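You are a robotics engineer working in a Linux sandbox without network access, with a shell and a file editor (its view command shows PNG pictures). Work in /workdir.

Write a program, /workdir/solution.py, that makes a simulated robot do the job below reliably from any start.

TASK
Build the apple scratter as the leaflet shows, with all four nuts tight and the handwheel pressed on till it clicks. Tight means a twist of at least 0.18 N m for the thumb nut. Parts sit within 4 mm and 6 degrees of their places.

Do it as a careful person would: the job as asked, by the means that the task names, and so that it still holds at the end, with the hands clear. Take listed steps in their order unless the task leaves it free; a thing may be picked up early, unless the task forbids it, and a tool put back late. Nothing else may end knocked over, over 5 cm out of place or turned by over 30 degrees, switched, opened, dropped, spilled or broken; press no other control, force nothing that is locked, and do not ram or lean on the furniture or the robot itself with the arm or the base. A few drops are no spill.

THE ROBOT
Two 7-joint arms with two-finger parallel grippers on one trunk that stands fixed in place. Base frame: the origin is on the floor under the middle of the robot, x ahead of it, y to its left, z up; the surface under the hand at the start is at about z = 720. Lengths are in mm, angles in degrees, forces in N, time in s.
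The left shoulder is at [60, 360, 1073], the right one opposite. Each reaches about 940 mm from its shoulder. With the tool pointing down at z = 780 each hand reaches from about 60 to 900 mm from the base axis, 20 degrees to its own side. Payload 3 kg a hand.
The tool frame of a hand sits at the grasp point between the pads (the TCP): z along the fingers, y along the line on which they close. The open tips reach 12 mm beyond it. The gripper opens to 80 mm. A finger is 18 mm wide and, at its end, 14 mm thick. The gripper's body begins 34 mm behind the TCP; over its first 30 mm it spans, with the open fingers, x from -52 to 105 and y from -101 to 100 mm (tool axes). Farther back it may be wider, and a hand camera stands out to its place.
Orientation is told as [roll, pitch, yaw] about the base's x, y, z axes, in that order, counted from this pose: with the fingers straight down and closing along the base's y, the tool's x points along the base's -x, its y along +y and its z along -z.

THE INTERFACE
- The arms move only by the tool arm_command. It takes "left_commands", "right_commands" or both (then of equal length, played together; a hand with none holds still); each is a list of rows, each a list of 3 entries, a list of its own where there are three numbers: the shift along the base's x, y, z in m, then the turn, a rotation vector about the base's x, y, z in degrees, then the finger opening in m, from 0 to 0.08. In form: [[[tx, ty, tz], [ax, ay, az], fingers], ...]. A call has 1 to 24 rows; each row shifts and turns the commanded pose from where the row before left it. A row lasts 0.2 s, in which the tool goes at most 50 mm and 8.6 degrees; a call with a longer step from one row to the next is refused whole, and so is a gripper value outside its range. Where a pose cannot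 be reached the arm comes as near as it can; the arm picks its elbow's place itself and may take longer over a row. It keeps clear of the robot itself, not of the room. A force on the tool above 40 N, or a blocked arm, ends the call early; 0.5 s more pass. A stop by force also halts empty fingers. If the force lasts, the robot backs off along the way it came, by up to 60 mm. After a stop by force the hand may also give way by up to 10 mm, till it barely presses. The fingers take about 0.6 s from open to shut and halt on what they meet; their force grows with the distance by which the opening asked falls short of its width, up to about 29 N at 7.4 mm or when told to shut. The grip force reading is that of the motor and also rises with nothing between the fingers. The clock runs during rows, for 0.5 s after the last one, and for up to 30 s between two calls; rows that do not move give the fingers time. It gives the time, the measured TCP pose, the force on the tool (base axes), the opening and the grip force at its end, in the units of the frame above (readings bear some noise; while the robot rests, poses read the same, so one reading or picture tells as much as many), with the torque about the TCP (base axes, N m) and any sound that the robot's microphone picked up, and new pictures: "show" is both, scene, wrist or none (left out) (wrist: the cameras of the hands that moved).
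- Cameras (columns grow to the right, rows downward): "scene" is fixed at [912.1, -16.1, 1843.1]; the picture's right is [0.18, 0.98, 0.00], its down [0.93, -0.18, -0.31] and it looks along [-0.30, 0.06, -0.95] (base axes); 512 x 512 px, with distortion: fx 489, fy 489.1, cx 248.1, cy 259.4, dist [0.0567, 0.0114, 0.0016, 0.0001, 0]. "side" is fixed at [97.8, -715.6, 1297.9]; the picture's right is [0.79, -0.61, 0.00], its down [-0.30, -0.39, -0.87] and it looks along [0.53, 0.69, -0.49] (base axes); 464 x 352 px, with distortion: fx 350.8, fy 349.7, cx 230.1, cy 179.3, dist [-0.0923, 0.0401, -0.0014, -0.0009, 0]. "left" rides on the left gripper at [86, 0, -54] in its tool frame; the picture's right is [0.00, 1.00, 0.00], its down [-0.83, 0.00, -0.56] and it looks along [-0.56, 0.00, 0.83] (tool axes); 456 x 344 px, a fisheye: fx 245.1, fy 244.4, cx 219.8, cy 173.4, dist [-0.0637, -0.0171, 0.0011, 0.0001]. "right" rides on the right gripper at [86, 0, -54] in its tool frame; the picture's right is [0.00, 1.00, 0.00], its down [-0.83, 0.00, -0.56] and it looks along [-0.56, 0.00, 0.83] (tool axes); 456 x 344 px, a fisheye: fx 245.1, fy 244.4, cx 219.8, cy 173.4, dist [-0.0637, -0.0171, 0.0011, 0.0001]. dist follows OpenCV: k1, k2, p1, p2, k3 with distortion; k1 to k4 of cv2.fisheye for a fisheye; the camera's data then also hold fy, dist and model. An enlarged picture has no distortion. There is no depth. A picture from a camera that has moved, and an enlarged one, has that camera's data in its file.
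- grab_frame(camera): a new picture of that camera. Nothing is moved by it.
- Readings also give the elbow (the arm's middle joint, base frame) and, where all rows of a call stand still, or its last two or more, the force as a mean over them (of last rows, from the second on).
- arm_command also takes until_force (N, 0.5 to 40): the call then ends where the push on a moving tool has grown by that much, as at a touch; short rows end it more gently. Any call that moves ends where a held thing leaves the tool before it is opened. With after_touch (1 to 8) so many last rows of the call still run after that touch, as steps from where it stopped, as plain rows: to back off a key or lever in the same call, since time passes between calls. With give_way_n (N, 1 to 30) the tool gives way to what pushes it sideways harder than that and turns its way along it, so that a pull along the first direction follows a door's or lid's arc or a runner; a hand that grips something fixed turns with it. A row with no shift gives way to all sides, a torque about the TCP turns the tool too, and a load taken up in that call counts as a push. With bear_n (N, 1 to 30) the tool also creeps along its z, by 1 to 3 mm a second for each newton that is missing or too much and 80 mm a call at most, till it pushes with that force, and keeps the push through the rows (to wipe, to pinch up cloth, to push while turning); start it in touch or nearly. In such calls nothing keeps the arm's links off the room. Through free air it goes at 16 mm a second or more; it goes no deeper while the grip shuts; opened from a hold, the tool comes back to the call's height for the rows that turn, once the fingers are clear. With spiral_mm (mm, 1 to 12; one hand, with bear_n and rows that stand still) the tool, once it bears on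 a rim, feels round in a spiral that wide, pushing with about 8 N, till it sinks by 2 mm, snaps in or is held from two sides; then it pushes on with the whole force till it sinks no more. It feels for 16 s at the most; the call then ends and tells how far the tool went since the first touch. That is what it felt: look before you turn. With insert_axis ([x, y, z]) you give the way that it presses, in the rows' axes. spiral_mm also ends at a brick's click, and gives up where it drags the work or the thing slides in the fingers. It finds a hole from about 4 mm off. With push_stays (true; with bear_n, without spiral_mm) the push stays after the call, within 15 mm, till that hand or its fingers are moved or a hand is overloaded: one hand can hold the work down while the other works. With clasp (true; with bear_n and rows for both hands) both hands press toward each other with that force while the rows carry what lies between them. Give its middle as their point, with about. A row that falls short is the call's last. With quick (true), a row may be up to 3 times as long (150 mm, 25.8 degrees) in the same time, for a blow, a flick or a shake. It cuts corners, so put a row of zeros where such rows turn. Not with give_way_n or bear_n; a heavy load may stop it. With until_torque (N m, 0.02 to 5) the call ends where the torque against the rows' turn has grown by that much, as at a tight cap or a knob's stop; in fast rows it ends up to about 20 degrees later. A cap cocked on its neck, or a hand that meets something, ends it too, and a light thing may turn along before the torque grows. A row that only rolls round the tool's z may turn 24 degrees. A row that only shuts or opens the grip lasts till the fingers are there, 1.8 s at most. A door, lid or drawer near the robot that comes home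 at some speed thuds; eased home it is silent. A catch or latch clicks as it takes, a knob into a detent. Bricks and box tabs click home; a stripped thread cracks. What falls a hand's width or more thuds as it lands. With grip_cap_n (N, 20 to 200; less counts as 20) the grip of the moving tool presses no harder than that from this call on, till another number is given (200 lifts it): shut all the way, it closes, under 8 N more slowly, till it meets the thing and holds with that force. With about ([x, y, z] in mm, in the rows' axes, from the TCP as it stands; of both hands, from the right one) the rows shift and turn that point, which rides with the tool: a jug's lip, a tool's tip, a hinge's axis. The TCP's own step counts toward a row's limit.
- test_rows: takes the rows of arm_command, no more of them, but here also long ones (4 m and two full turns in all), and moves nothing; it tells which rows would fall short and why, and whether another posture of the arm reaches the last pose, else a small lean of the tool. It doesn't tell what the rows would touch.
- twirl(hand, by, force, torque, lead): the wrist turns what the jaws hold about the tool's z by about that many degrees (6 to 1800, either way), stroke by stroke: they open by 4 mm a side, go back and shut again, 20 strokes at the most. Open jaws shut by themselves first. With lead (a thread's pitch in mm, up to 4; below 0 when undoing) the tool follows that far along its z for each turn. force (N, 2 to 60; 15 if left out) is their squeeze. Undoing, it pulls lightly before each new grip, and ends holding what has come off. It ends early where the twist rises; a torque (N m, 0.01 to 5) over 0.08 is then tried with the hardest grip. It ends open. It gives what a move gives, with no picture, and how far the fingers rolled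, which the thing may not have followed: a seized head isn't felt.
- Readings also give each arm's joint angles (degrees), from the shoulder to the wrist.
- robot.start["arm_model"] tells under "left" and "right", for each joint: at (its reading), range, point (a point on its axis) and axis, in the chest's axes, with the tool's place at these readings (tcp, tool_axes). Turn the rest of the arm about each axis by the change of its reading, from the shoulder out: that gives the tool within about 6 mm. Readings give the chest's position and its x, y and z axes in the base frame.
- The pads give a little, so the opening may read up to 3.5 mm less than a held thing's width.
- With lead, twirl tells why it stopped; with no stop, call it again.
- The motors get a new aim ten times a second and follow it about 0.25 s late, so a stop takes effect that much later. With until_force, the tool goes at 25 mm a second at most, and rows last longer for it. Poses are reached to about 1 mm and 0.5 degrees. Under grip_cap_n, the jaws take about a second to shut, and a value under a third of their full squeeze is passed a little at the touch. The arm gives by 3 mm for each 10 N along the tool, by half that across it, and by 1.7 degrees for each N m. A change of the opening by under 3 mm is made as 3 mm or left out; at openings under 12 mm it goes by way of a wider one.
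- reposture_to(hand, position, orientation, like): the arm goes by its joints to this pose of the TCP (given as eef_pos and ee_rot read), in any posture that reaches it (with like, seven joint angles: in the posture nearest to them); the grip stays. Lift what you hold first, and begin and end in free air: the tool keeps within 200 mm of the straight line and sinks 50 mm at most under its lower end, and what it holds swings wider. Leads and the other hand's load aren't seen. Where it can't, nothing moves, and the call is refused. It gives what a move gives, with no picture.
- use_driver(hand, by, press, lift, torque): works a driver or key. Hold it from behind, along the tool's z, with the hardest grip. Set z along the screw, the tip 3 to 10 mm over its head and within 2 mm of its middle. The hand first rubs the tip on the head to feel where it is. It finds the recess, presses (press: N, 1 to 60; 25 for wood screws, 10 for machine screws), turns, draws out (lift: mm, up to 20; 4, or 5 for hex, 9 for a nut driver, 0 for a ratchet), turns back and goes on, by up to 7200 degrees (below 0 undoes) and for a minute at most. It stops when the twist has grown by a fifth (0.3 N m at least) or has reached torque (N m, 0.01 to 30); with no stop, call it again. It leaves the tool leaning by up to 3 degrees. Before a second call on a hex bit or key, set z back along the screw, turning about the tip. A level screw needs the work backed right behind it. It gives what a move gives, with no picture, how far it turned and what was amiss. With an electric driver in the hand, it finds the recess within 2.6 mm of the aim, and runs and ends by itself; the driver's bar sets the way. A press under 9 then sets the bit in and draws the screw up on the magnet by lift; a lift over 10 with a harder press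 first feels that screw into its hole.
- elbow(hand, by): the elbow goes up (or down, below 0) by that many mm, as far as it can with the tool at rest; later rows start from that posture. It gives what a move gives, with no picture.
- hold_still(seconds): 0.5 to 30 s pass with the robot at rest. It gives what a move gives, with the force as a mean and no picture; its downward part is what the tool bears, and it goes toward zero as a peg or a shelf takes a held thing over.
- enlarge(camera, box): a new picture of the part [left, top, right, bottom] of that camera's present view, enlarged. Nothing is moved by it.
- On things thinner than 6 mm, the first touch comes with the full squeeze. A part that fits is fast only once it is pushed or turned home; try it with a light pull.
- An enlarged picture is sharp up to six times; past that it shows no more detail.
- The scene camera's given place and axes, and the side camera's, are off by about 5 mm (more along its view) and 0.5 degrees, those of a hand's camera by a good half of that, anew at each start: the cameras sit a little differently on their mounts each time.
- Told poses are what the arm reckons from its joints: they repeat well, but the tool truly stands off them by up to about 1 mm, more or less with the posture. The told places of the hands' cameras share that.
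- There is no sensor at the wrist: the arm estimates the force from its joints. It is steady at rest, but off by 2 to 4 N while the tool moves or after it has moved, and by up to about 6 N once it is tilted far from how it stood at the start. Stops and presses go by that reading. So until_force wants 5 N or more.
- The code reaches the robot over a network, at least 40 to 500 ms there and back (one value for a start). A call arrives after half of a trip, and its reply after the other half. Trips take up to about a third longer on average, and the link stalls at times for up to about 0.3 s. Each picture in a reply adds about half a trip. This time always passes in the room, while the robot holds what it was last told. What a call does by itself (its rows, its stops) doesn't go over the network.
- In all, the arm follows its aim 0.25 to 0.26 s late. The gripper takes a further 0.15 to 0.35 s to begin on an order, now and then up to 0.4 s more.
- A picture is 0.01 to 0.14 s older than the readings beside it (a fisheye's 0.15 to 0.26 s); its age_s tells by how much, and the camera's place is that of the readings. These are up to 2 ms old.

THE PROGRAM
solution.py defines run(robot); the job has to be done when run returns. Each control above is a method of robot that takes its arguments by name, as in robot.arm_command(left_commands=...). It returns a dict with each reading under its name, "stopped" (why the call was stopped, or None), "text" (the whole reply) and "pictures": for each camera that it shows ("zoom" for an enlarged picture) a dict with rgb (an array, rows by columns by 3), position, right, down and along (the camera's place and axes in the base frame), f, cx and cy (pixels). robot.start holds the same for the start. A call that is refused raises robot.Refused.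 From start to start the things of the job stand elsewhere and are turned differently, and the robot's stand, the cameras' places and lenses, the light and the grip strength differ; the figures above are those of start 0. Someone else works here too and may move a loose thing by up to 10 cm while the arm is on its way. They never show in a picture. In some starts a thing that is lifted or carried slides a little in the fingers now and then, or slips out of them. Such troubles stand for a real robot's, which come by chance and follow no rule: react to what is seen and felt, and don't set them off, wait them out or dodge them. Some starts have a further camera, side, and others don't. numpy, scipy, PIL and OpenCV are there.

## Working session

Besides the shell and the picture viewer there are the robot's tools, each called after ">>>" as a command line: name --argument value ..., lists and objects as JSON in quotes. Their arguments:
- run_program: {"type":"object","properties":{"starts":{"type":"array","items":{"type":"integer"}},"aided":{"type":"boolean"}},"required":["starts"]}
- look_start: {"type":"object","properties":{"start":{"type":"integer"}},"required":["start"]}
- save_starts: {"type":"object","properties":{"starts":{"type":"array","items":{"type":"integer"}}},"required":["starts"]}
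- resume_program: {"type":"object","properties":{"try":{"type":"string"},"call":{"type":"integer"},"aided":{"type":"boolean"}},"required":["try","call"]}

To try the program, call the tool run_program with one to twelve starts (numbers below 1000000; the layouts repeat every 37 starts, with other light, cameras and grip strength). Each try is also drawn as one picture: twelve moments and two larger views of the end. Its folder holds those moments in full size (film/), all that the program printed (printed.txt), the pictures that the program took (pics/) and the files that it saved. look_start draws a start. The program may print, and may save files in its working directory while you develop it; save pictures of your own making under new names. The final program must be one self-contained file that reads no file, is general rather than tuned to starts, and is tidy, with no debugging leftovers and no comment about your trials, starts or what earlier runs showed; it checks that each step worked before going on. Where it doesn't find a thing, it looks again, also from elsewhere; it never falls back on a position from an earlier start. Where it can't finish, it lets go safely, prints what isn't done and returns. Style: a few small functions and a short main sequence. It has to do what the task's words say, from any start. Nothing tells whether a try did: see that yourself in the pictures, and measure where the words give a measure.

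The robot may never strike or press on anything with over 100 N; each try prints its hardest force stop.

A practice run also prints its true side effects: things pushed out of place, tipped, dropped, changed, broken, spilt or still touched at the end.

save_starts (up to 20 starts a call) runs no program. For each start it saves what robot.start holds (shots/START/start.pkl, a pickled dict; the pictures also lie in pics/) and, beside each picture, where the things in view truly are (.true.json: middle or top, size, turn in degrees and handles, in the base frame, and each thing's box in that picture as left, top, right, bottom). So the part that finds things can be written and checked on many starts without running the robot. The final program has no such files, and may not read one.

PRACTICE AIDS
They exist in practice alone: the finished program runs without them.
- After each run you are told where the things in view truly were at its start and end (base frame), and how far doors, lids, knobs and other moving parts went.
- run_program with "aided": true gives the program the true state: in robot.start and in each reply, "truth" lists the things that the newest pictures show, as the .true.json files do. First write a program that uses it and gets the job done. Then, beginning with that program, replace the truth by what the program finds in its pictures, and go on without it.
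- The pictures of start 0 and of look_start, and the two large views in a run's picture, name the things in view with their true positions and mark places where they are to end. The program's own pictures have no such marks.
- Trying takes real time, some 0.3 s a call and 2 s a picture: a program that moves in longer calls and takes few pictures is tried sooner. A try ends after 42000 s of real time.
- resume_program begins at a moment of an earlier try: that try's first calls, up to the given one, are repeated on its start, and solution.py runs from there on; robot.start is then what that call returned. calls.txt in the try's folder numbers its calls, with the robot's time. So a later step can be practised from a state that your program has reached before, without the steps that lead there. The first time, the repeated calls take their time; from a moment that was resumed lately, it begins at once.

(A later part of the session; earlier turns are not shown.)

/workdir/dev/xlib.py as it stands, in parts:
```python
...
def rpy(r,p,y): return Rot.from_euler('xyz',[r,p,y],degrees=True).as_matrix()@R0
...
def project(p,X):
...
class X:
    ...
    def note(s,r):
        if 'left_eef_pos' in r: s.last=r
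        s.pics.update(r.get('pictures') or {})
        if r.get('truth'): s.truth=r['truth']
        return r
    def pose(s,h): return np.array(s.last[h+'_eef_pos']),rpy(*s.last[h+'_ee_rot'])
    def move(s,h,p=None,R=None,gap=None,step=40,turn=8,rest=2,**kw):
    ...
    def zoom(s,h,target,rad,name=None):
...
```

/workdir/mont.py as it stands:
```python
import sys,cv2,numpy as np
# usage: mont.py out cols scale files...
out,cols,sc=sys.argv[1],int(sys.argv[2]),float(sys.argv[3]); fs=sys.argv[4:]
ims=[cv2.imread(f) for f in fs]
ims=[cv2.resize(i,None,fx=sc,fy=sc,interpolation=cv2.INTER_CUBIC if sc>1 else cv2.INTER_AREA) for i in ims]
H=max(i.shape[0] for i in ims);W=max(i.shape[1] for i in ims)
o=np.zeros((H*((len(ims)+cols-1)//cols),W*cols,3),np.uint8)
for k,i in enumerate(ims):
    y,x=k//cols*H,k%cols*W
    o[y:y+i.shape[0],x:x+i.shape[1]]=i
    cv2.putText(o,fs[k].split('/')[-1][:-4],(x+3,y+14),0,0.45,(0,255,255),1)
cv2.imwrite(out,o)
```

View /tmp/a.png

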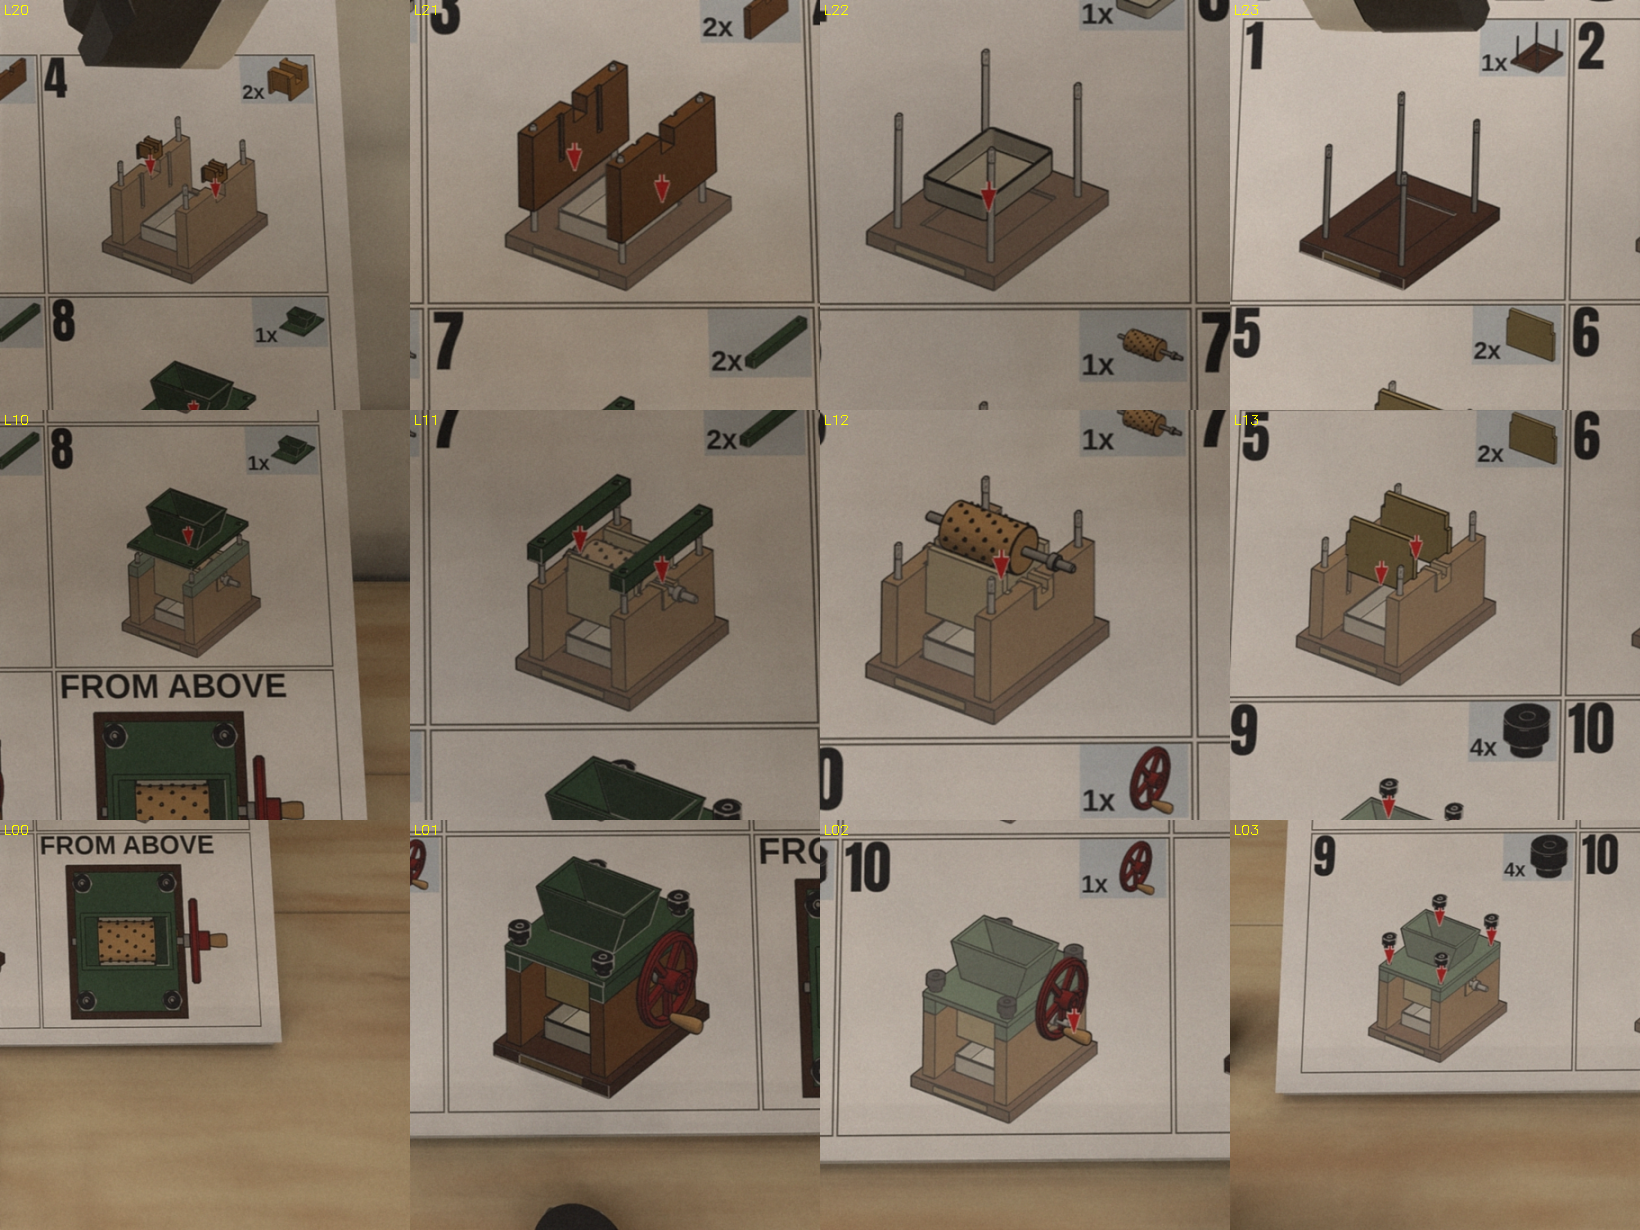

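```bash
cd /workdir; R=runs/004_start1; python3 mont.py /tmp/a.png 4 0.9 $R/base_[0-3].png $R/cheek_[0-3].png $R/board_[0-3].png; python3 mont.py /tmp/b.png 4 0.9 $R/drum_[0-3].png $R/bush_[0-3].png $R/wheel_[0-3].png;  python3 mont.py /tmp/c.png 4 0.9 $R/dish_[0-3].png $R/hop_[0-3].png $R/nut_[13].png $R/rail_[01].png
```

```text
(no output)
```

View /tmp/a.png

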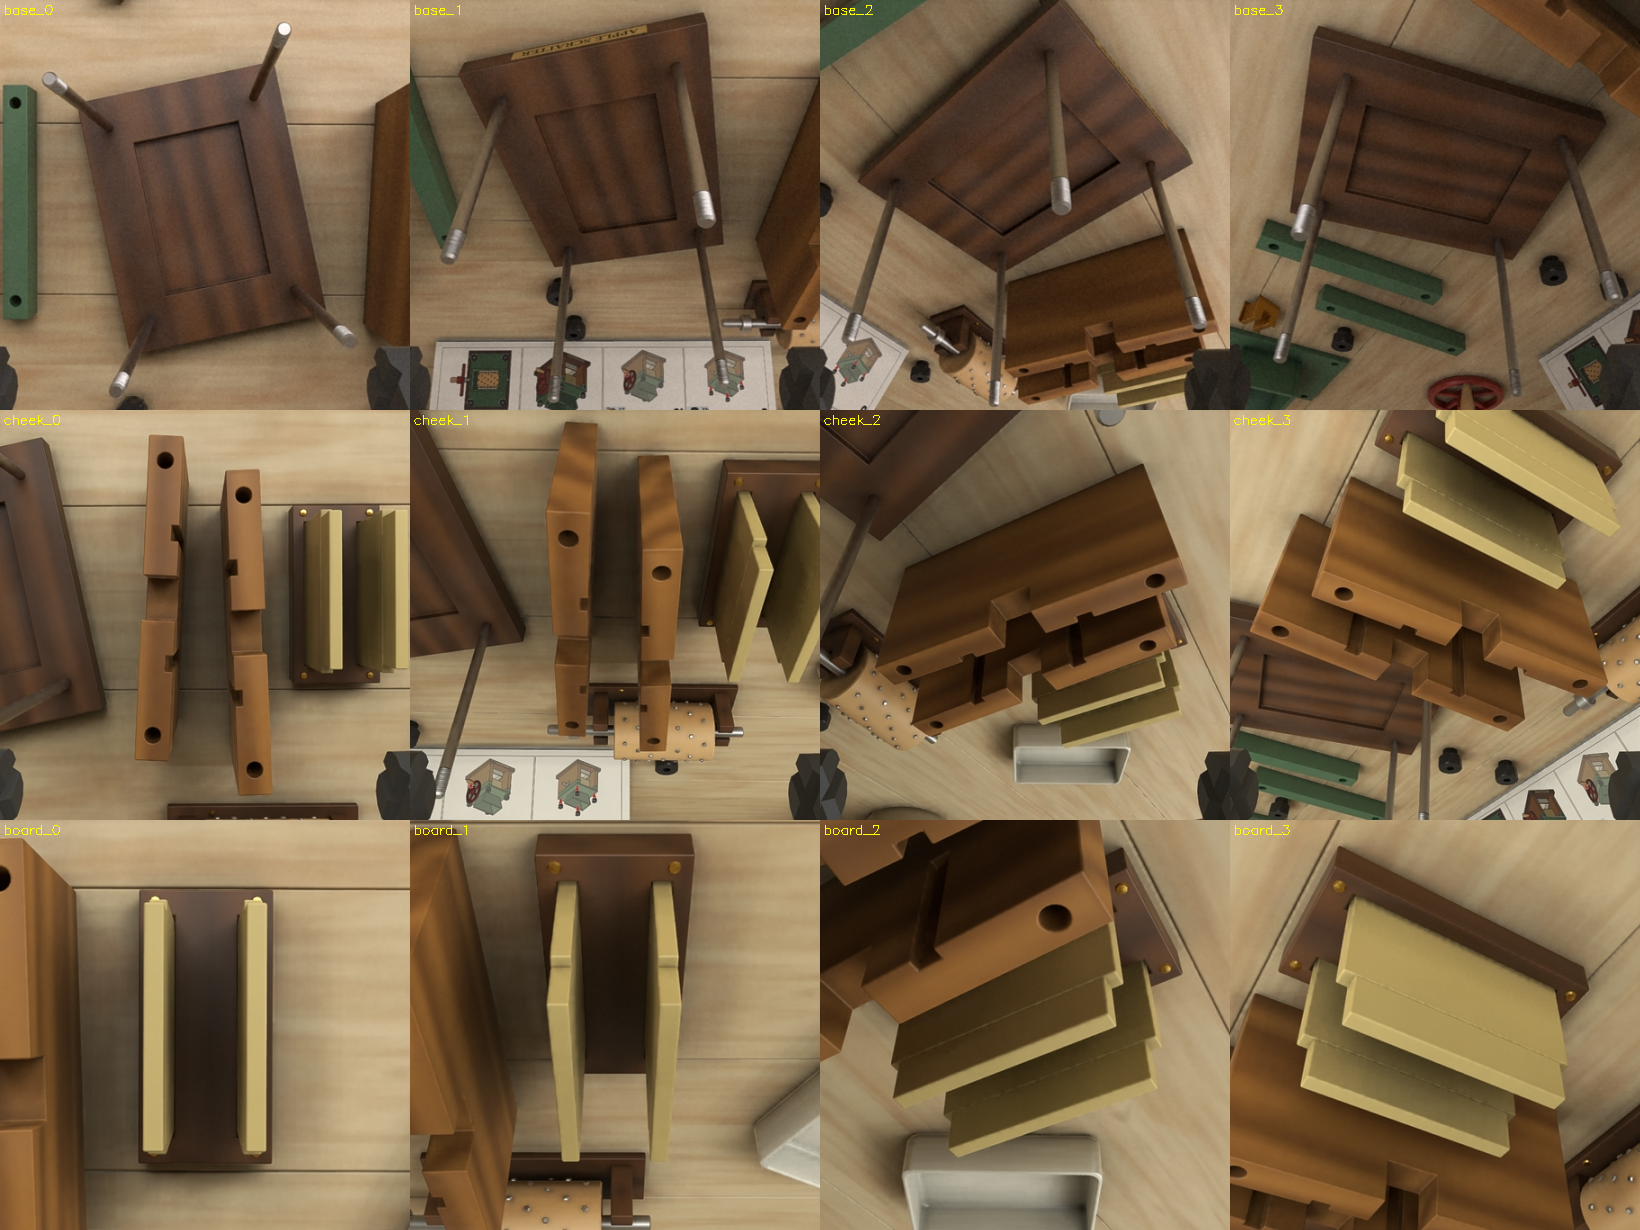

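View /tmp/b.png

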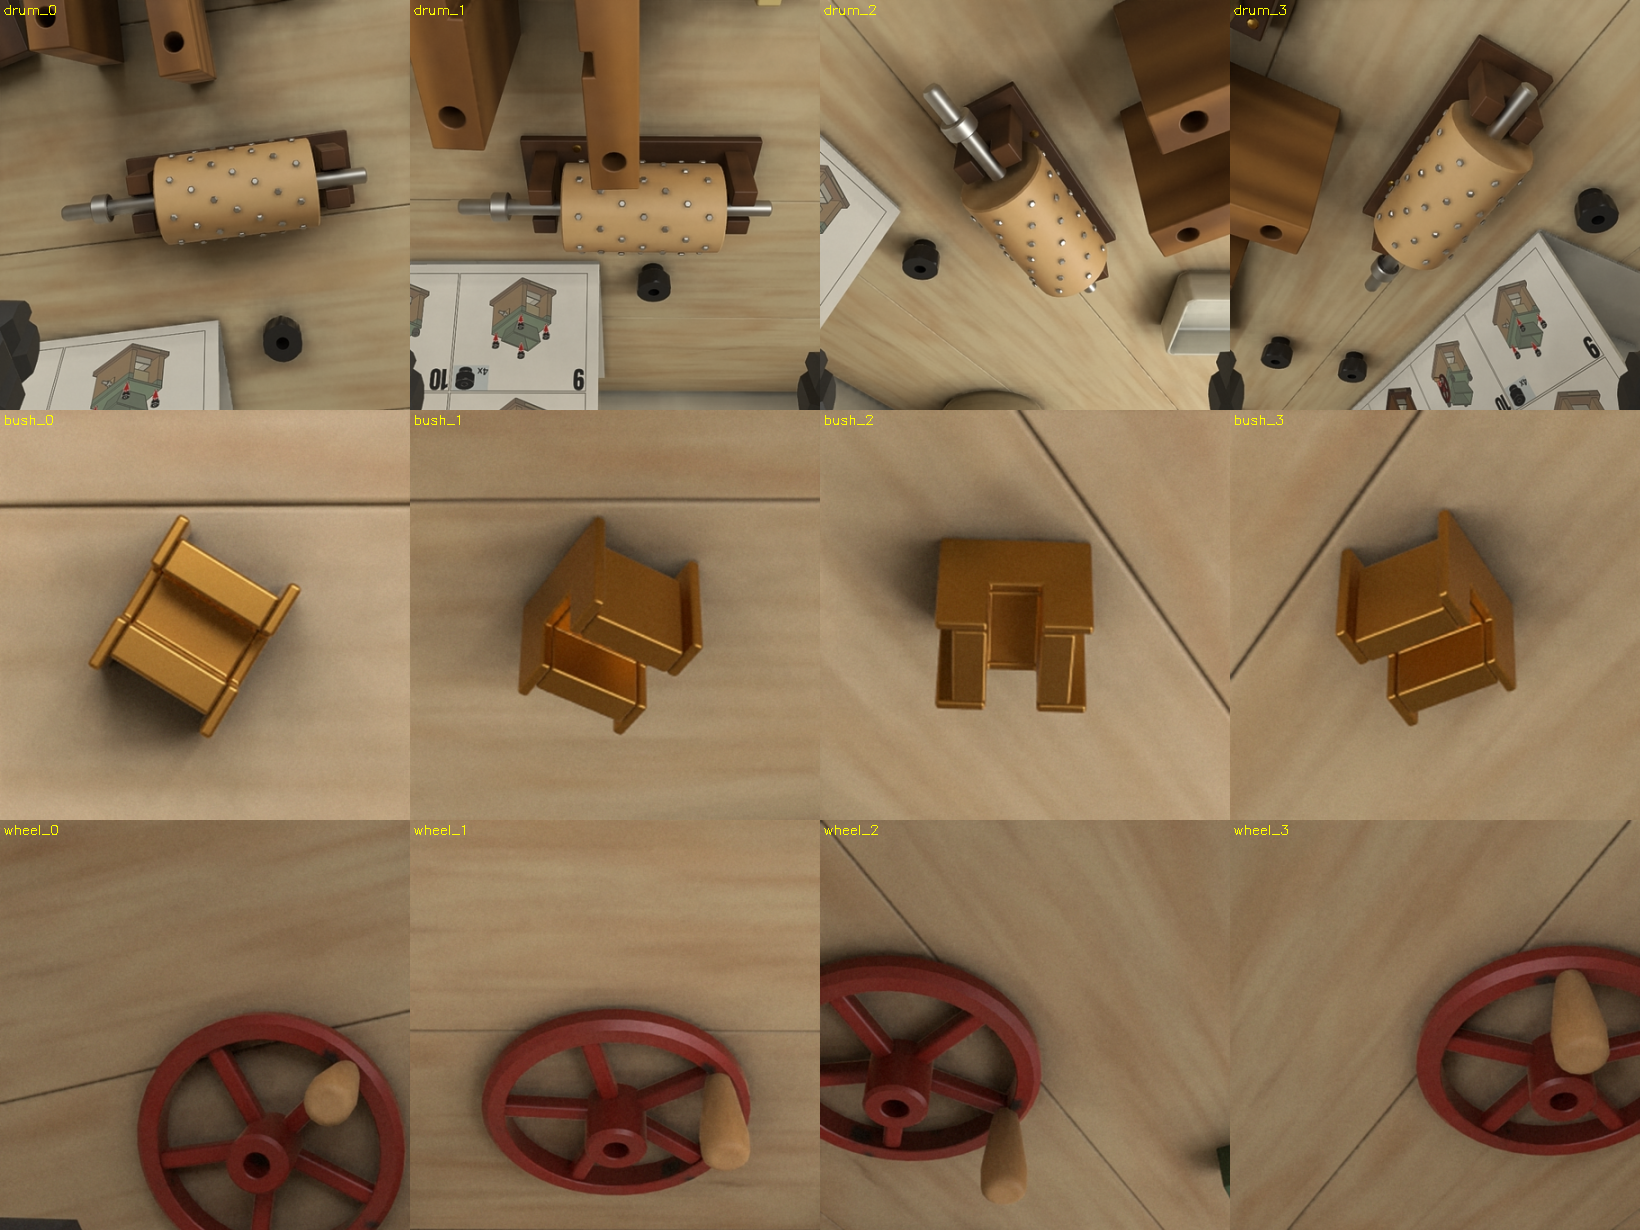

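View /tmp/c.png

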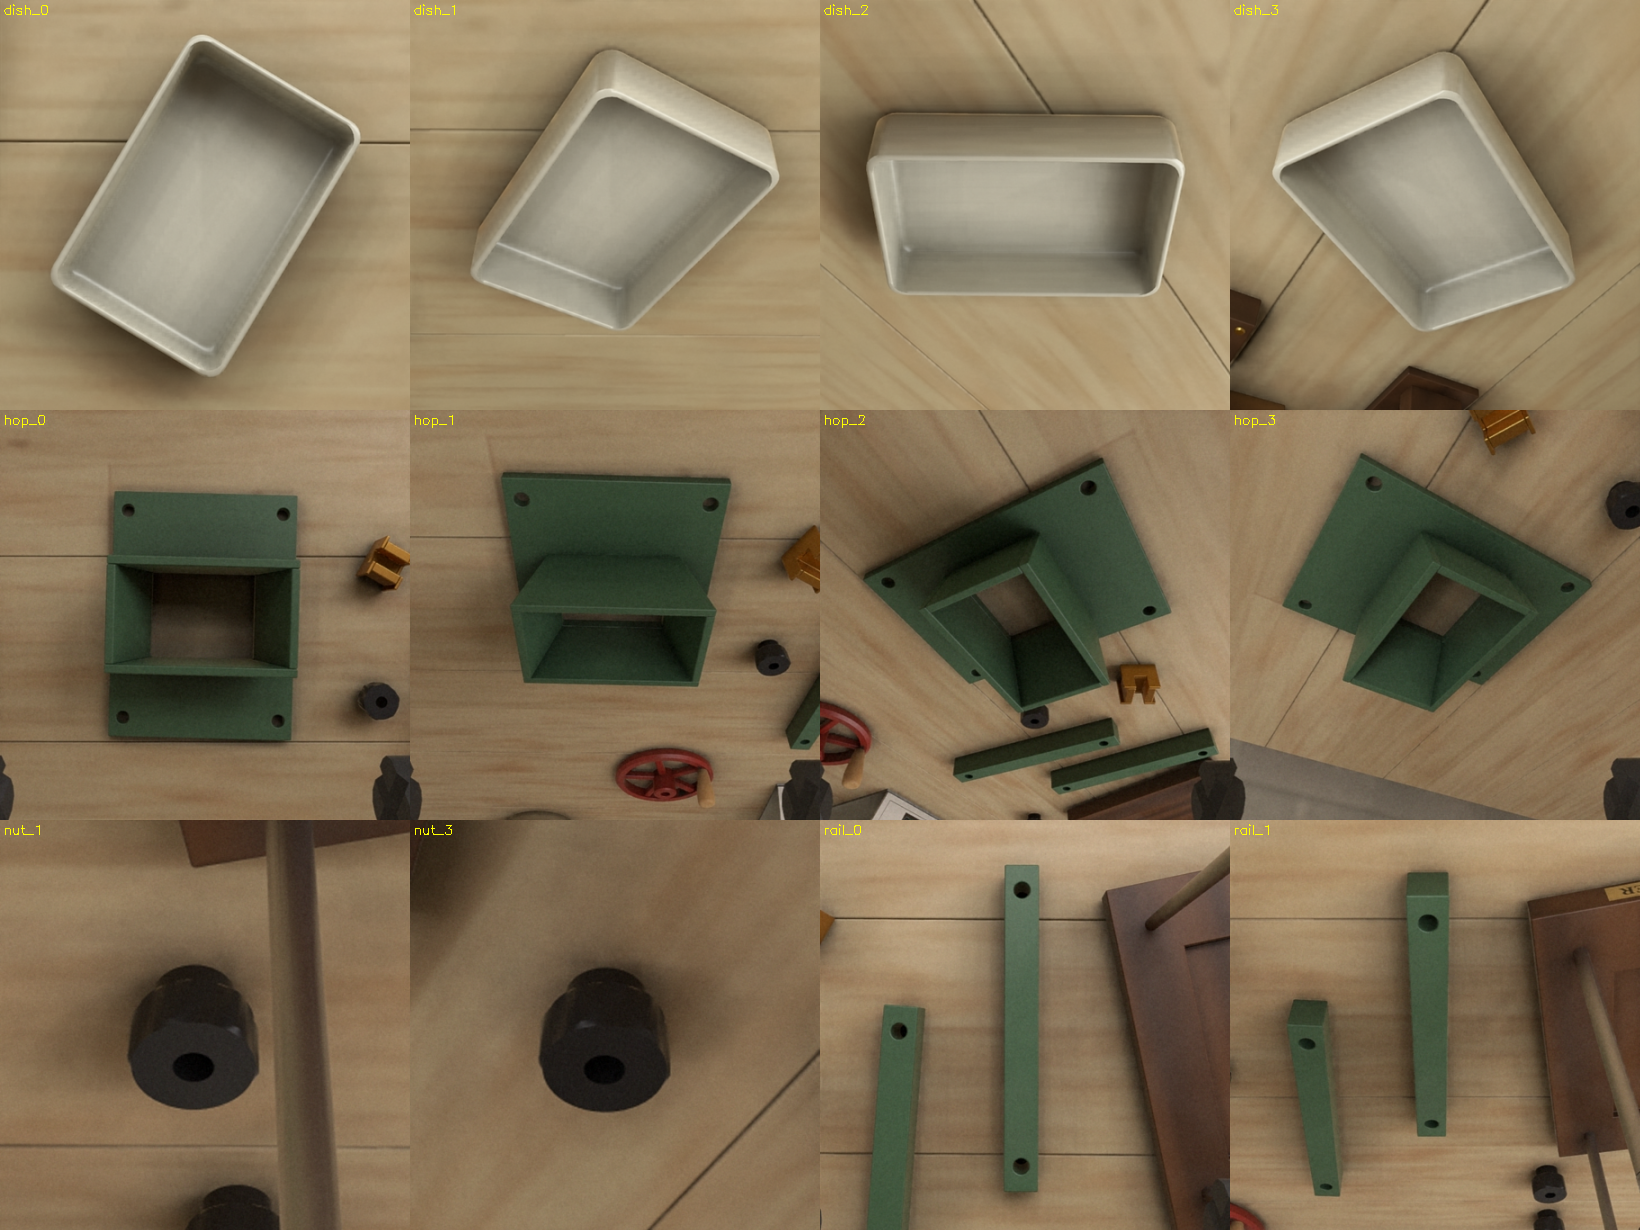

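```bash
cd /workdir; cat > dev/ortho.py <<'E'
import sys,pickle,json,cv2,numpy as np
sys.path.insert(0,'/workdir/dev')
from xlib import project,Rot
def load(f):
    if f.endswith('.pkl'): return pickle.load(open(f,'rb'))
    p={k:(np.array(v) if isinstance(v,list) else v) for k,v in json.load(open(f[:-4]+'.json')).items()}
    p['rgb']=cv2.imread(f)[:,:,::-1]; return p
def ortho(p,o,ex,ey,half,size=560,grid=10,label=''):
    s=size/(2*half); u=(np.arange(size)+.5)/s-half
    U,V=np.meshgrid(u,-u)
    X=np.asarray(o,float)+U.reshape(-1,1)*np.asarray(ex)+V.reshape(-1,1)*np.asarray(ey)
    q=project(p,X).astype(np.float32).reshape(size,size,2)
    im=cv2.remap(np.ascontiguousarray(p['rgb'][:,:,::-1]),q[...,0],q[...,1],cv2.INTER_CUBIC)
    im=np.clip(255*(im/255.)**0.7,0,255).astype(np.uint8)
    for g in np.arange(-(half//grid)*grid,half+1,grid):
        for g2 in np.arange(-(half//grid)*grid,half+1,grid):
            cv2.circle(im,(int((g+half)*s),int((g2+half)*s)),1,(255,255,0) if g and g2 else (255,0,255),-1)
        if g%(2*grid)==0:
            cv2.putText(im,'%d'%g,(int((g+half)*s)-8,size-3),0,.35,(0,255,255)); cv2.putText(im,'%d'%g,(0,int((half-g)*s)+3),0,.35,(0,255,255))
    cv2.putText(im,label,(30,14),0,.5,(0,0,255))
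    return im
def ax(yaw):
    a=np.radians(yaw); return np.array([np.cos(a),np.sin(a),0]),np.array([-np.sin(a),np.cos(a),0])
def tile(ims,cols,out='/tmp/a.png'):
    H=max(i.shape[0] for i in ims);W=max(i.shape[1] for i in ims)
    o=np.zeros((H*((len(ims)+cols-1)//cols),W*cols,3),np.uint8)
    for k,i in enumerate(ims): o[k//cols*H:k//cols*H+i.shape[0],k%cols*W:k%cols*W+i.shape[1]]=i
    cv2.imwrite(out,o)
E
cat > /tmp/m1.py <<'E'
import sys; sys.path.insert(0,'/workdir/dev')
from ortho import *
R='/workdir/runs/004_start1/'
L=lambda n: load(R+n+'.pkl'); Z=np.array([0,0,1.])
ims=[ortho(L('base_0'),[550,1,734],*ax(-78),120,label='base z734'),
ortho(L('cheek_0'),[555,154,820],*ax(-93),105,label='cheek top'),
ortho(L('cheek_3'),np.array([555,154,770])-10*ax(-93)[0],ax(-93)[1],Z,105,label='cheek inner face'),
ortho(L('board_3'),[550,304,768],[1,0,0],Z,65,label='board'),
ortho(L('drum_1'),[741,209,758],[0,1,0],[-1,0,0],105,label='drum'),
ortho(L('hop_0'),[525,-425,728],*ax(89),105,label='hop 728')]
tile(ims,3)
E
python3 /tmp/m1.py
```

```text
(no output)
```

View /tmp/a.png

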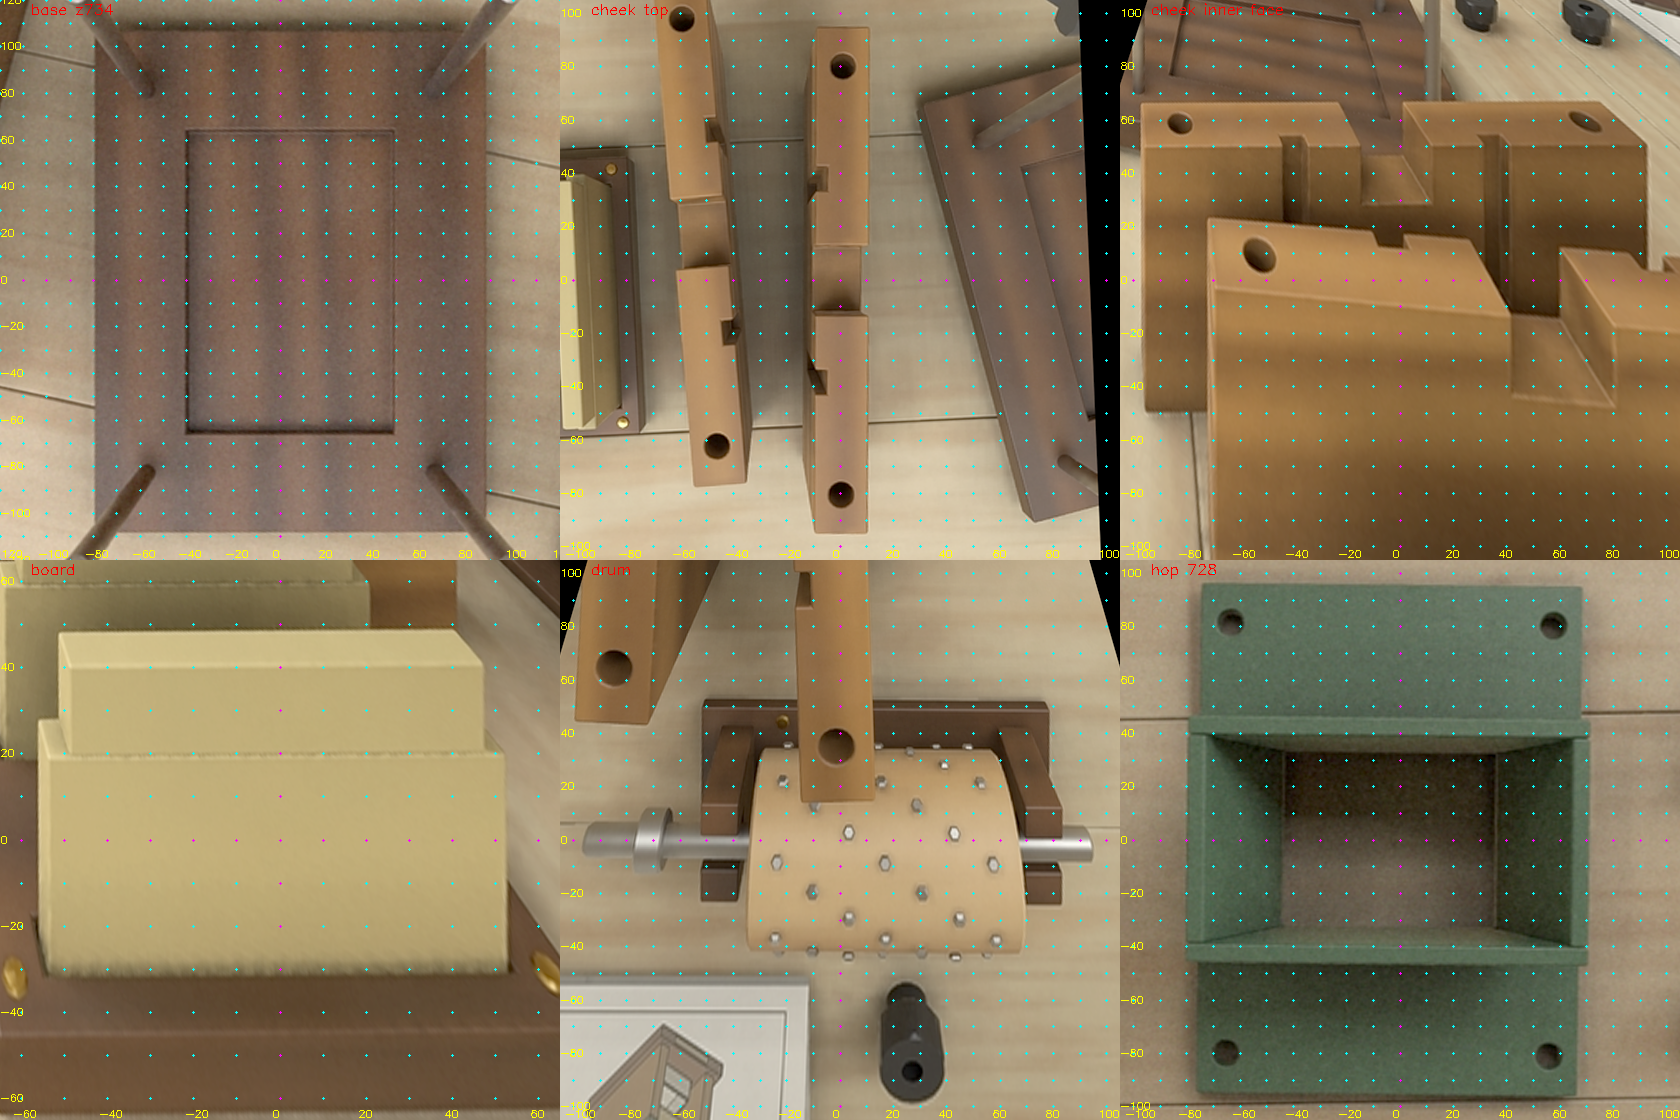

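```bash
cd /workdir; cat > dev/e3.py <<'E'
def run(robot):
    x=X(robot); t0=time.time()
    print(robot.start.get('truth')[:3] if isinstance(robot.start.get('truth'),list) else robot.start.get('truth'))
    log={}
    x.move('left',[560,150,980],rpy(0,0,0))
    x.move('right',[560,-330,1000],rpy(0,0,90))
    x.move('right',[560,-130,960],rpy(0,-50,90),rest=5)
    print(x.last['text'])
    for k,yaw in enumerate([0,45,90,-90]):
        x.move('left',[560,150,980],rpy(0,0,yaw),rest=4,gap=80)
        log[f'h{k}']=x.pose('left')
        x.zoom('right',[560,150,1040],140,f'h{k}')
        x.zoom('right',[560,150,990],65,f'f{k}')
    x.move('left',gap=0,rest=6); log['f4']=x.pose('left'); x.zoom('right',[560,150,990],45,'f4')
    x.move('left',[560,150,980],rpy(0,0,0),rest=4); log['f5']=x.pose('left'); x.zoom('right',[560,150,990],45,'f5')
    for g in (0,20,50,80):
        r=x.move('left',gap=g,rest=6,show='wrist'); print(g,r['left_finger_gap'],r['left_grip_force'])
        x.zoom('left',x.pose('left')[0],60,f'own{g}')
    pickle.dump(log,open('log.pkl','wb'))
    x.move('right',[560,-330,1000],rpy(0,0,90))
    x.move('right',[560,-330,1000],rpy(0,0,0))
    # precision and command semantics
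    def show(n,r): print(n,r['time_s'],r['left_eef_pos'],r['left_ee_rot'],r['left_force'],r['stopped'])
    Z=[[0,0,0],[0,0,0],0.08]
    show('a',x.last)
    for i in range(3): show('still',x.note(robot.arm_command(left_commands=[Z])))
    for i in range(4): show('+0.3',x.note(robot.arm_command(left_commands=[[[0.0003,0,0],[0,0,0.1],0.08]])))
    for i in range(2): show('+100',x.note(robot.arm_command(left_commands=[[[0,0.05,0],[0,0,5],0.08]]*2)))
    for i in range(3): show('still',x.note(robot.arm_command(left_commands=[Z])))
    show('hold',x.note(robot.hold_still(seconds=1)))
    for i in range(2): show('-100',x.note(robot.arm_command(left_commands=[[[0,-0.05,0],[0,0,-5],0.08]]*2+[Z]*2)))
    show('hold',x.note(robot.hold_still(seconds=1)))
    r=robot.test_rows(left_commands=[[[0.3,0,0],[0,0,0],0.08],[[0.3,0,0],[0,0,0],0.08]]); print(r)
    r=robot.test_rows(left_commands=[[[0.03,0,0],[0,0,0],0.08]]); print(r)
    print('wall',time.time()-t0)
E
cat dev/xlib.py dev/e3.py > solution.py
```

```text
(no output)
```

>>> run_program --starts '[1]' --aided true

```text
start 1: the program ran to its end; ended at 62 s after 48 calls; force stops 0; side effects: none; picture: runs/005_start1/film.png
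truly, at the start (base frame, mm): scratter base middle [550.0, 1.0, 801.0], turned -78.0 degrees; pulp dish middle [655.0, 433.0, 735.0], turned -121.0 degrees; oak cheek middle [555.0, 154.0, 770.0], turned -93.0 degrees; top rail middle [546.0, -150.0, 731.0], turned -90.0 degrees; bronze bush middle [355.0, -71.0, 733.0], turned -122.0 degrees; oak cheek middle [575.0, 206.0, 770.0], turned 92.0 degrees; top rail middle [628.0, -227.0, 731.0], turned -94.0 degrees; bronze bush middle [486.0, -286.0, 733.0], turned -120.0 degrees; breast board middle [550.0, 300.0, 768.0], turned 0.0 degrees; breast board middle [550.0, 260.0, 768.0], turned 0.0 degrees; studded drum middle [741.0, 209.0, 758.0], turned 180.0 degrees; green hopper middle [525.0, -425.0, 751.0], turned 89.0 degrees; thumb nut middle [721.0, -57.0, 731.0], turned -161.0 degrees; thumb nut middle [849.0, 239.0, 731.0], turned -64.0 degrees; thumb nut middle [589.0, -292.0, 731.0], turned -79.0 degrees; thumb nut middle [794.0, -46.0, 731.0], turned -93.0 degrees
truly, at the end (base frame, mm): scratter base middle [550.0, 1.0, 801.0], turned -78.0 degrees; pulp dish middle [655.0, 433.0, 735.0], turned -121.0 degrees; oak cheek middle [555.0, 154.0, 770.0], turned -93.0 degrees; top rail middle [546.0, -150.0, 731.0], turned -90.0 degrees; bronze bush middle [355.0, -71.0, 733.0], turned -122.0 degrees; oak cheek middle [575.0, 206.0, 770.0], turned 92.0 degrees; top rail middle [628.0, -227.0, 731.0], turned -94.0 degrees; bronze bush middle [486.0, -286.0, 733.0], turned -120.0 degrees; breast board middle [550.0, 300.0, 768.0], turned 0.0 degrees; breast board middle [550.0, 260.0, 768.0], turned 0.0 degrees; studded drum middle [741.0, 209.0, 758.0], turned 180.0 degrees; green hopper middle [525.0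, -425.0, 751.0], turned 89.0 degrees; thumb nut middle [721.0, -57.0, 731.0], turned -161.0 degrees; thumb nut middle [849.0, 239.0, 731.0], turned -64.0 degrees; thumb nut middle [589.0, -292.0, 731.0], turned -79.0 degrees; thumb nut middle [794.0, -46.0, 731.0], turned -93.0 degrees
.0, 731.0], 'size': [28.0, 28.0, 22.0], 'yaw': -93.0, 'tilt': 0, 'foot_top_z': [720.0, 742.0]}], 'pictures': {}}
{'stopped': None, 'text': 'every row is in reach', 'every row is in reach': '', 'truth': [{'name': 'scratter base', 'centre': [550.0, 1.0, 801.0], 'size': [164.0, 210.0, 161.0], 'yaw': -78.0, 'tilt': 0, 'foot_top_z': [720.0, 881.0]}, {'name': 'pulp dish', 'centre': [655.0, 433.0, 735.0], 'size': [85.0, 125.0, 30.0], 'yaw': -121.0, 'tilt': 0, 'foot_top_z': [720.0, 750.0]}, {'name': 'oak cheek', 'centre': [555.0, 154.0, 770.0], 'size': [20.0, 190.0, 100.0], 'yaw': -93.0, 'tilt': 0, 'foot_top_z': [720.0, 820.0]}, {'name': 'top rail', 'centre': [546.0, -150.0, 731.0], 'size': [20.0, 190.0, 22.0], 'yaw': -90.0, 'tilt': 0, 'foot_top_z': [720.0, 742.0]}, {'name': 'bronze bush', 'centre': [355.0, -71.0, 733.0], 'size': [26.0, 32.0, 26.0], 'yaw': -122.0, 'tilt': 0, 'foot_top_z': [720.0, 746.0]}, {'name': 'oak cheek', 'centre': [575.0, 206.0, 770.0], 'size': [20.0, 190.0, 100.0], 'yaw': 92.0, 'tilt': 0, 'foot_top_z': [720.0, 820.0]}, {'name': 'top rail', 'centre': [628.0, -227.0, 731.0], 'size': [20.0, 190.0, 22.0], 'yaw': -94.0, 'tilt': 0, 'foot_top_z': [720.0, 742.0]}, {'name': 'bronze bush', 'centre': [486.0, -286.0, 733.0], 'size': [26.0, 32.0, 26.0], 'yaw': -120.0, 'tilt': 0, 'foot_top_z': [720.0, 746.0]}, {'name': 'breast board', 'centre': [550.0, 300.0, 768.0], 'size': [107.0, 8.0, 80.0], 'yaw': 0.0, 'tilt': 0, 'foot_top_z': [728.0, 808.0]}, {'name': 'breast board', 'centre': [550.0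, 260.0, 768.0], 'size': [107.0, 8.0, 80.0], 'yaw': 0.0, 'tilt': 0, 'foot_top_z': [728.0, 808.0]}, {'name': 'studded drum', 'centre': [741.0, 209.0, 758.0], 'size': [57.0, 57.0, 188.0], 'yaw': 180.0, 'tilt': 90, 'foot_top_z': [724.0, 791.0]}, {'name': 'green hopper', 'centre': [525.0, -425.0, 751.0], 'size': [142.0, 190.0, 62.0], 'yaw': 89.0, 'tilt': 0, 'foot_top_z': [720.0, 782.0]}, {'name': 'thumb nut', 'centre': [721.0, -57.0, 731.0], 'size': [28.0, 28.0, 22.0], 'yaw': -161.0, 'tilt': 0, 'foot_top_z': [720.0, 742.0]}, {'name': 'thumb nut', 'centre': [849.0, 239.0, 731.0], 'size': [28.0, 28.0, 22.0], 'yaw': -64.0, 'tilt': 0, 'foot_top_z': [720.0, 742.0]}, {'name': 'thumb nut', 'centre': [589.0, -292.0, 731.0], 'size': [28.0, 28.0, 22.0], 'yaw': -79.0, 'tilt': 0, 'foot_top_z': [720.0, 742.0]}, {'name': 'thumb nut', 'centre': [794.0, -46.0, 731.0], 'size': [28.0, 28.0, 22.0], 'yaw': -93.0, 'tilt': 0, 'foot_top_z': [720.0, 742.0]}], 'pictures': {}}
wall 45.64992952346802
```

```bash
cd /workdir; R=$(ls -d runs/* | tail -1); cat $R/printed.txt | cut -c1-900; python3 mont.py /tmp/a.png 4 0.9 $R/h[0-3].png $R/f[0245].png $R/own*.png
```

```text
[{'name': 'scratter base', 'centre': [550.0, 1.0, 801.0], 'size': [164.0, 210.0, 161.0], 'yaw': -78.0, 'tilt': 0, 'foot_top_z': [720.0, 881.0]}, {'name': 'pulp dish', 'centre': [655.0, 433.0, 735.0], 'size': [85.0, 125.0, 30.0], 'yaw': -121.0, 'tilt': 0, 'foot_top_z': [720.0, 750.0]}, {'name': 'oak cheek', 'centre': [555.0, 154.0, 770.0], 'size': [20.0, 190.0, 100.0], 'yaw': -93.0, 'tilt': 0, 'foot_top_z': [720.0, 820.0]}]
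time_s: 8.3
left_eef_pos: [559.6, 150.3, 980.2]
left_ee_rot: [0.0, 0.0, 0.0]
left_force: [-0.4, 0.3, 0.8]
left_mean force: [-0.38, 0.3, 0.72]
left_ft_torque: [0.22, -0.02, -0.08]
left_finger_gap: 80.0
left_grip_force: 0.1
left_joint angles: [12.6, 5.4, 10.2, 126.2, -1.3, 48.5, 23.7]
left_elbow: [164.9, 321.1, 1379.8]
right_eef_pos: [559.6, -129.5, 960.4]
right_ee_rot: [0.2, -50.0, 89.7]
right_force: [2.9, 0.9, -0.7]
right_mean force: [2.78, 1.22, -0.96]
right_ft_torque: [-0.09, 0.11, 0.25]
right_finger_gap: 80.0
right_grip_force: 0.1
right_joint angles: [8.9, 8.9, 5.2, 130.6, 68.9, 51.9, -127.0]
right_elbow: [186.9, -332.9, 1372.1]
right joints allow a turn about the tool's z of: [240.0, -80.0]
chest position: [0.0, -0.0, 1073.0]
chest axes: [[1.0, 0.0, 0.0], [0.0, 1.0, 0.0], [0.0, 0.0, 1.0]]
0 0.0 27.6
20 20.0 0.0
50 50.0 0.1
80 80.0 0.0
a 45.6 [559.2, 149.7, 979.7] [0.0, -0.1, -0.1] [0.5, 0.2, 0.7] None
still 46.4 [559.2, 149.7, 979.8] [0.0, -0.1, -0.1] [0.3, 0.0, 0.8] None
still 47.2 [559.2, 149.7, 979.8] [0.0, -0.1, -0.1] [0.3, 0.0, 0.6] None
still 48.1 [559.2, 149.7, 979.8] [0.0, -0.1, -0.1] [0.4, 0.1, 0.6] None
+0.3 48.9 [559.2, 149.7, 979.8] [0.0, -0.1, -0.1] [0.4, 0.2, 0.7] None
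+0.3 49.6 [559.2, 149.7, 979.8] [0.0, -0.1, -0.1] [0.4, 0.1, 0.8] None
+0.3 50.4 [560.2, 150.3, 979.7] [0.0, 0.0, -0.1] [0.3, 0.4, 0.7] None
+0.3 51.2 [560.2, 150.2, 979.7] [0.0, -0.1, 0.4] [0.2, 0.8, 1.1] None
+100 52.2 [560.7, 250.6, 980.0] [-0.1, 0.1, 10.3] [1.0, -0.6, 0.3] None
+100 53.2 [560.1, 349.8, 980.0] [0.0, 0.1, 20.3] [0.5, -0.3, -1.3] None
still 54.0 [560.1, 350.0, 980.0] [0.2, 0.0, 20.2] [1.2, -0.2, -1.0] None
still 54.8 [560.1, 350.0, 979.9] [0.2, 0.0, 20.2] [1.1, -0.4, -1.0] None
still 55.6 [560.1, 350.0, 979.9] [0.2, 0.0, 20.2] [1.1, 0.0, -1.1] None
hold 57.2 [560.1, 350.0, 980.0] [0.2, 0.0, 20.2] [1.0, -0.2, -1.1] None
-100 58.6 [560.2, 249.4, 979.9] [0.2, 0.0, 10.2] [0.1, 0.6, 0.0] None
-100 60.1 [560.2, 149.5, 979.8] [0.1, 0.1, 0.5] [0.8, -0.6, 0.7] None
hold 61.7 [560.2, 149.5, 979.8] [0.1, 0.1, 0.5] [0.9, -0.7, 0.8] None
{'stopped': None, 'text': 'left hand would fall short: row 1, 2 (row 1: the arm is stretched; short by 32.0 mm and 0.0 degrees; no clear posture reaches the last pose from here)', 'left hand would fall short': 'row 1, 2 (row 1: the arm is stretched; short by 32.0 mm and 0.0 degrees; no clear posture reaches the last pose from here)', 'truth': [{'name': 'scratter base', 'centre': [550.0, 1.0, 801.0], 'size': [164.0, 210.0, 161.0], 'yaw': -78.0, 'tilt': 0, 'foot_top_z': [720.0, 881.0]}, {'name': 'pulp dish', 'centre': [655.0, 433.0, 735.0], 'size': [85.0, 125.0, 30.0], 'yaw': -121.0, 'tilt': 0, 'foot_top_z': [720.0, 750.0]}, {'name': 'oak cheek', 'centre': [555.0, 154.0, 770.0], 'size': [20.0, 190.0, 100.0], 'yaw': -93.0, 'tilt': 0, 'foot_top_z': [720.0, 820.0]}, {'name': 'top rail', 'centre': [546.0, -150.0, 731.0], 'size': [20.0, 190.0, 22.0], 'yaw': -90.0, 'tilt': 0, 'foot_top_z': [720.
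{'stopped': None, 'text': 'every row is in reach', 'every row is in reach': '', 'truth': [{'name': 'scratter base', 'centre': [550.0, 1.0, 801.0], 'size': [164.0, 210.0, 161.0], 'yaw': -78.0, 'tilt': 0, 'foot_top_z': [720.0, 881.0]}, {'name': 'pulp dish', 'centre': [655.0, 433.0, 735.0], 'size': [85.0, 125.0, 30.0], 'yaw': -121.0, 'tilt': 0, 'foot_top_z': [720.0, 750.0]}, {'name': 'oak cheek', 'centre': [555.0, 154.0, 770.0], 'size': [20.0, 190.0, 100.0], 'yaw': -93.0, 'tilt': 0, 'foot_top_z': [720.0, 820.0]}, {'name': 'top rail', 'centre': [546.0, -150.0, 731.0], 'size': [20.0, 190.0, 22.0], 'yaw': -90.0, 'tilt': 0, 'foot_top_z': [720.0, 742.0]}, {'name': 'bronze bush', 'centre': [355.0, -71.0, 733.0], 'size': [26.0, 32.0, 26.0], 'yaw': -122.0, 'tilt': 0, 'foot_top_z': [720.0, 746.0]}, {'name': 'oak cheek', 'centre': [575.0, 206.0, 770.0], 'size': [20.0, 190.0, 100.0], 'yaw': 92.0, 'til
wall 45.64992952346802
```

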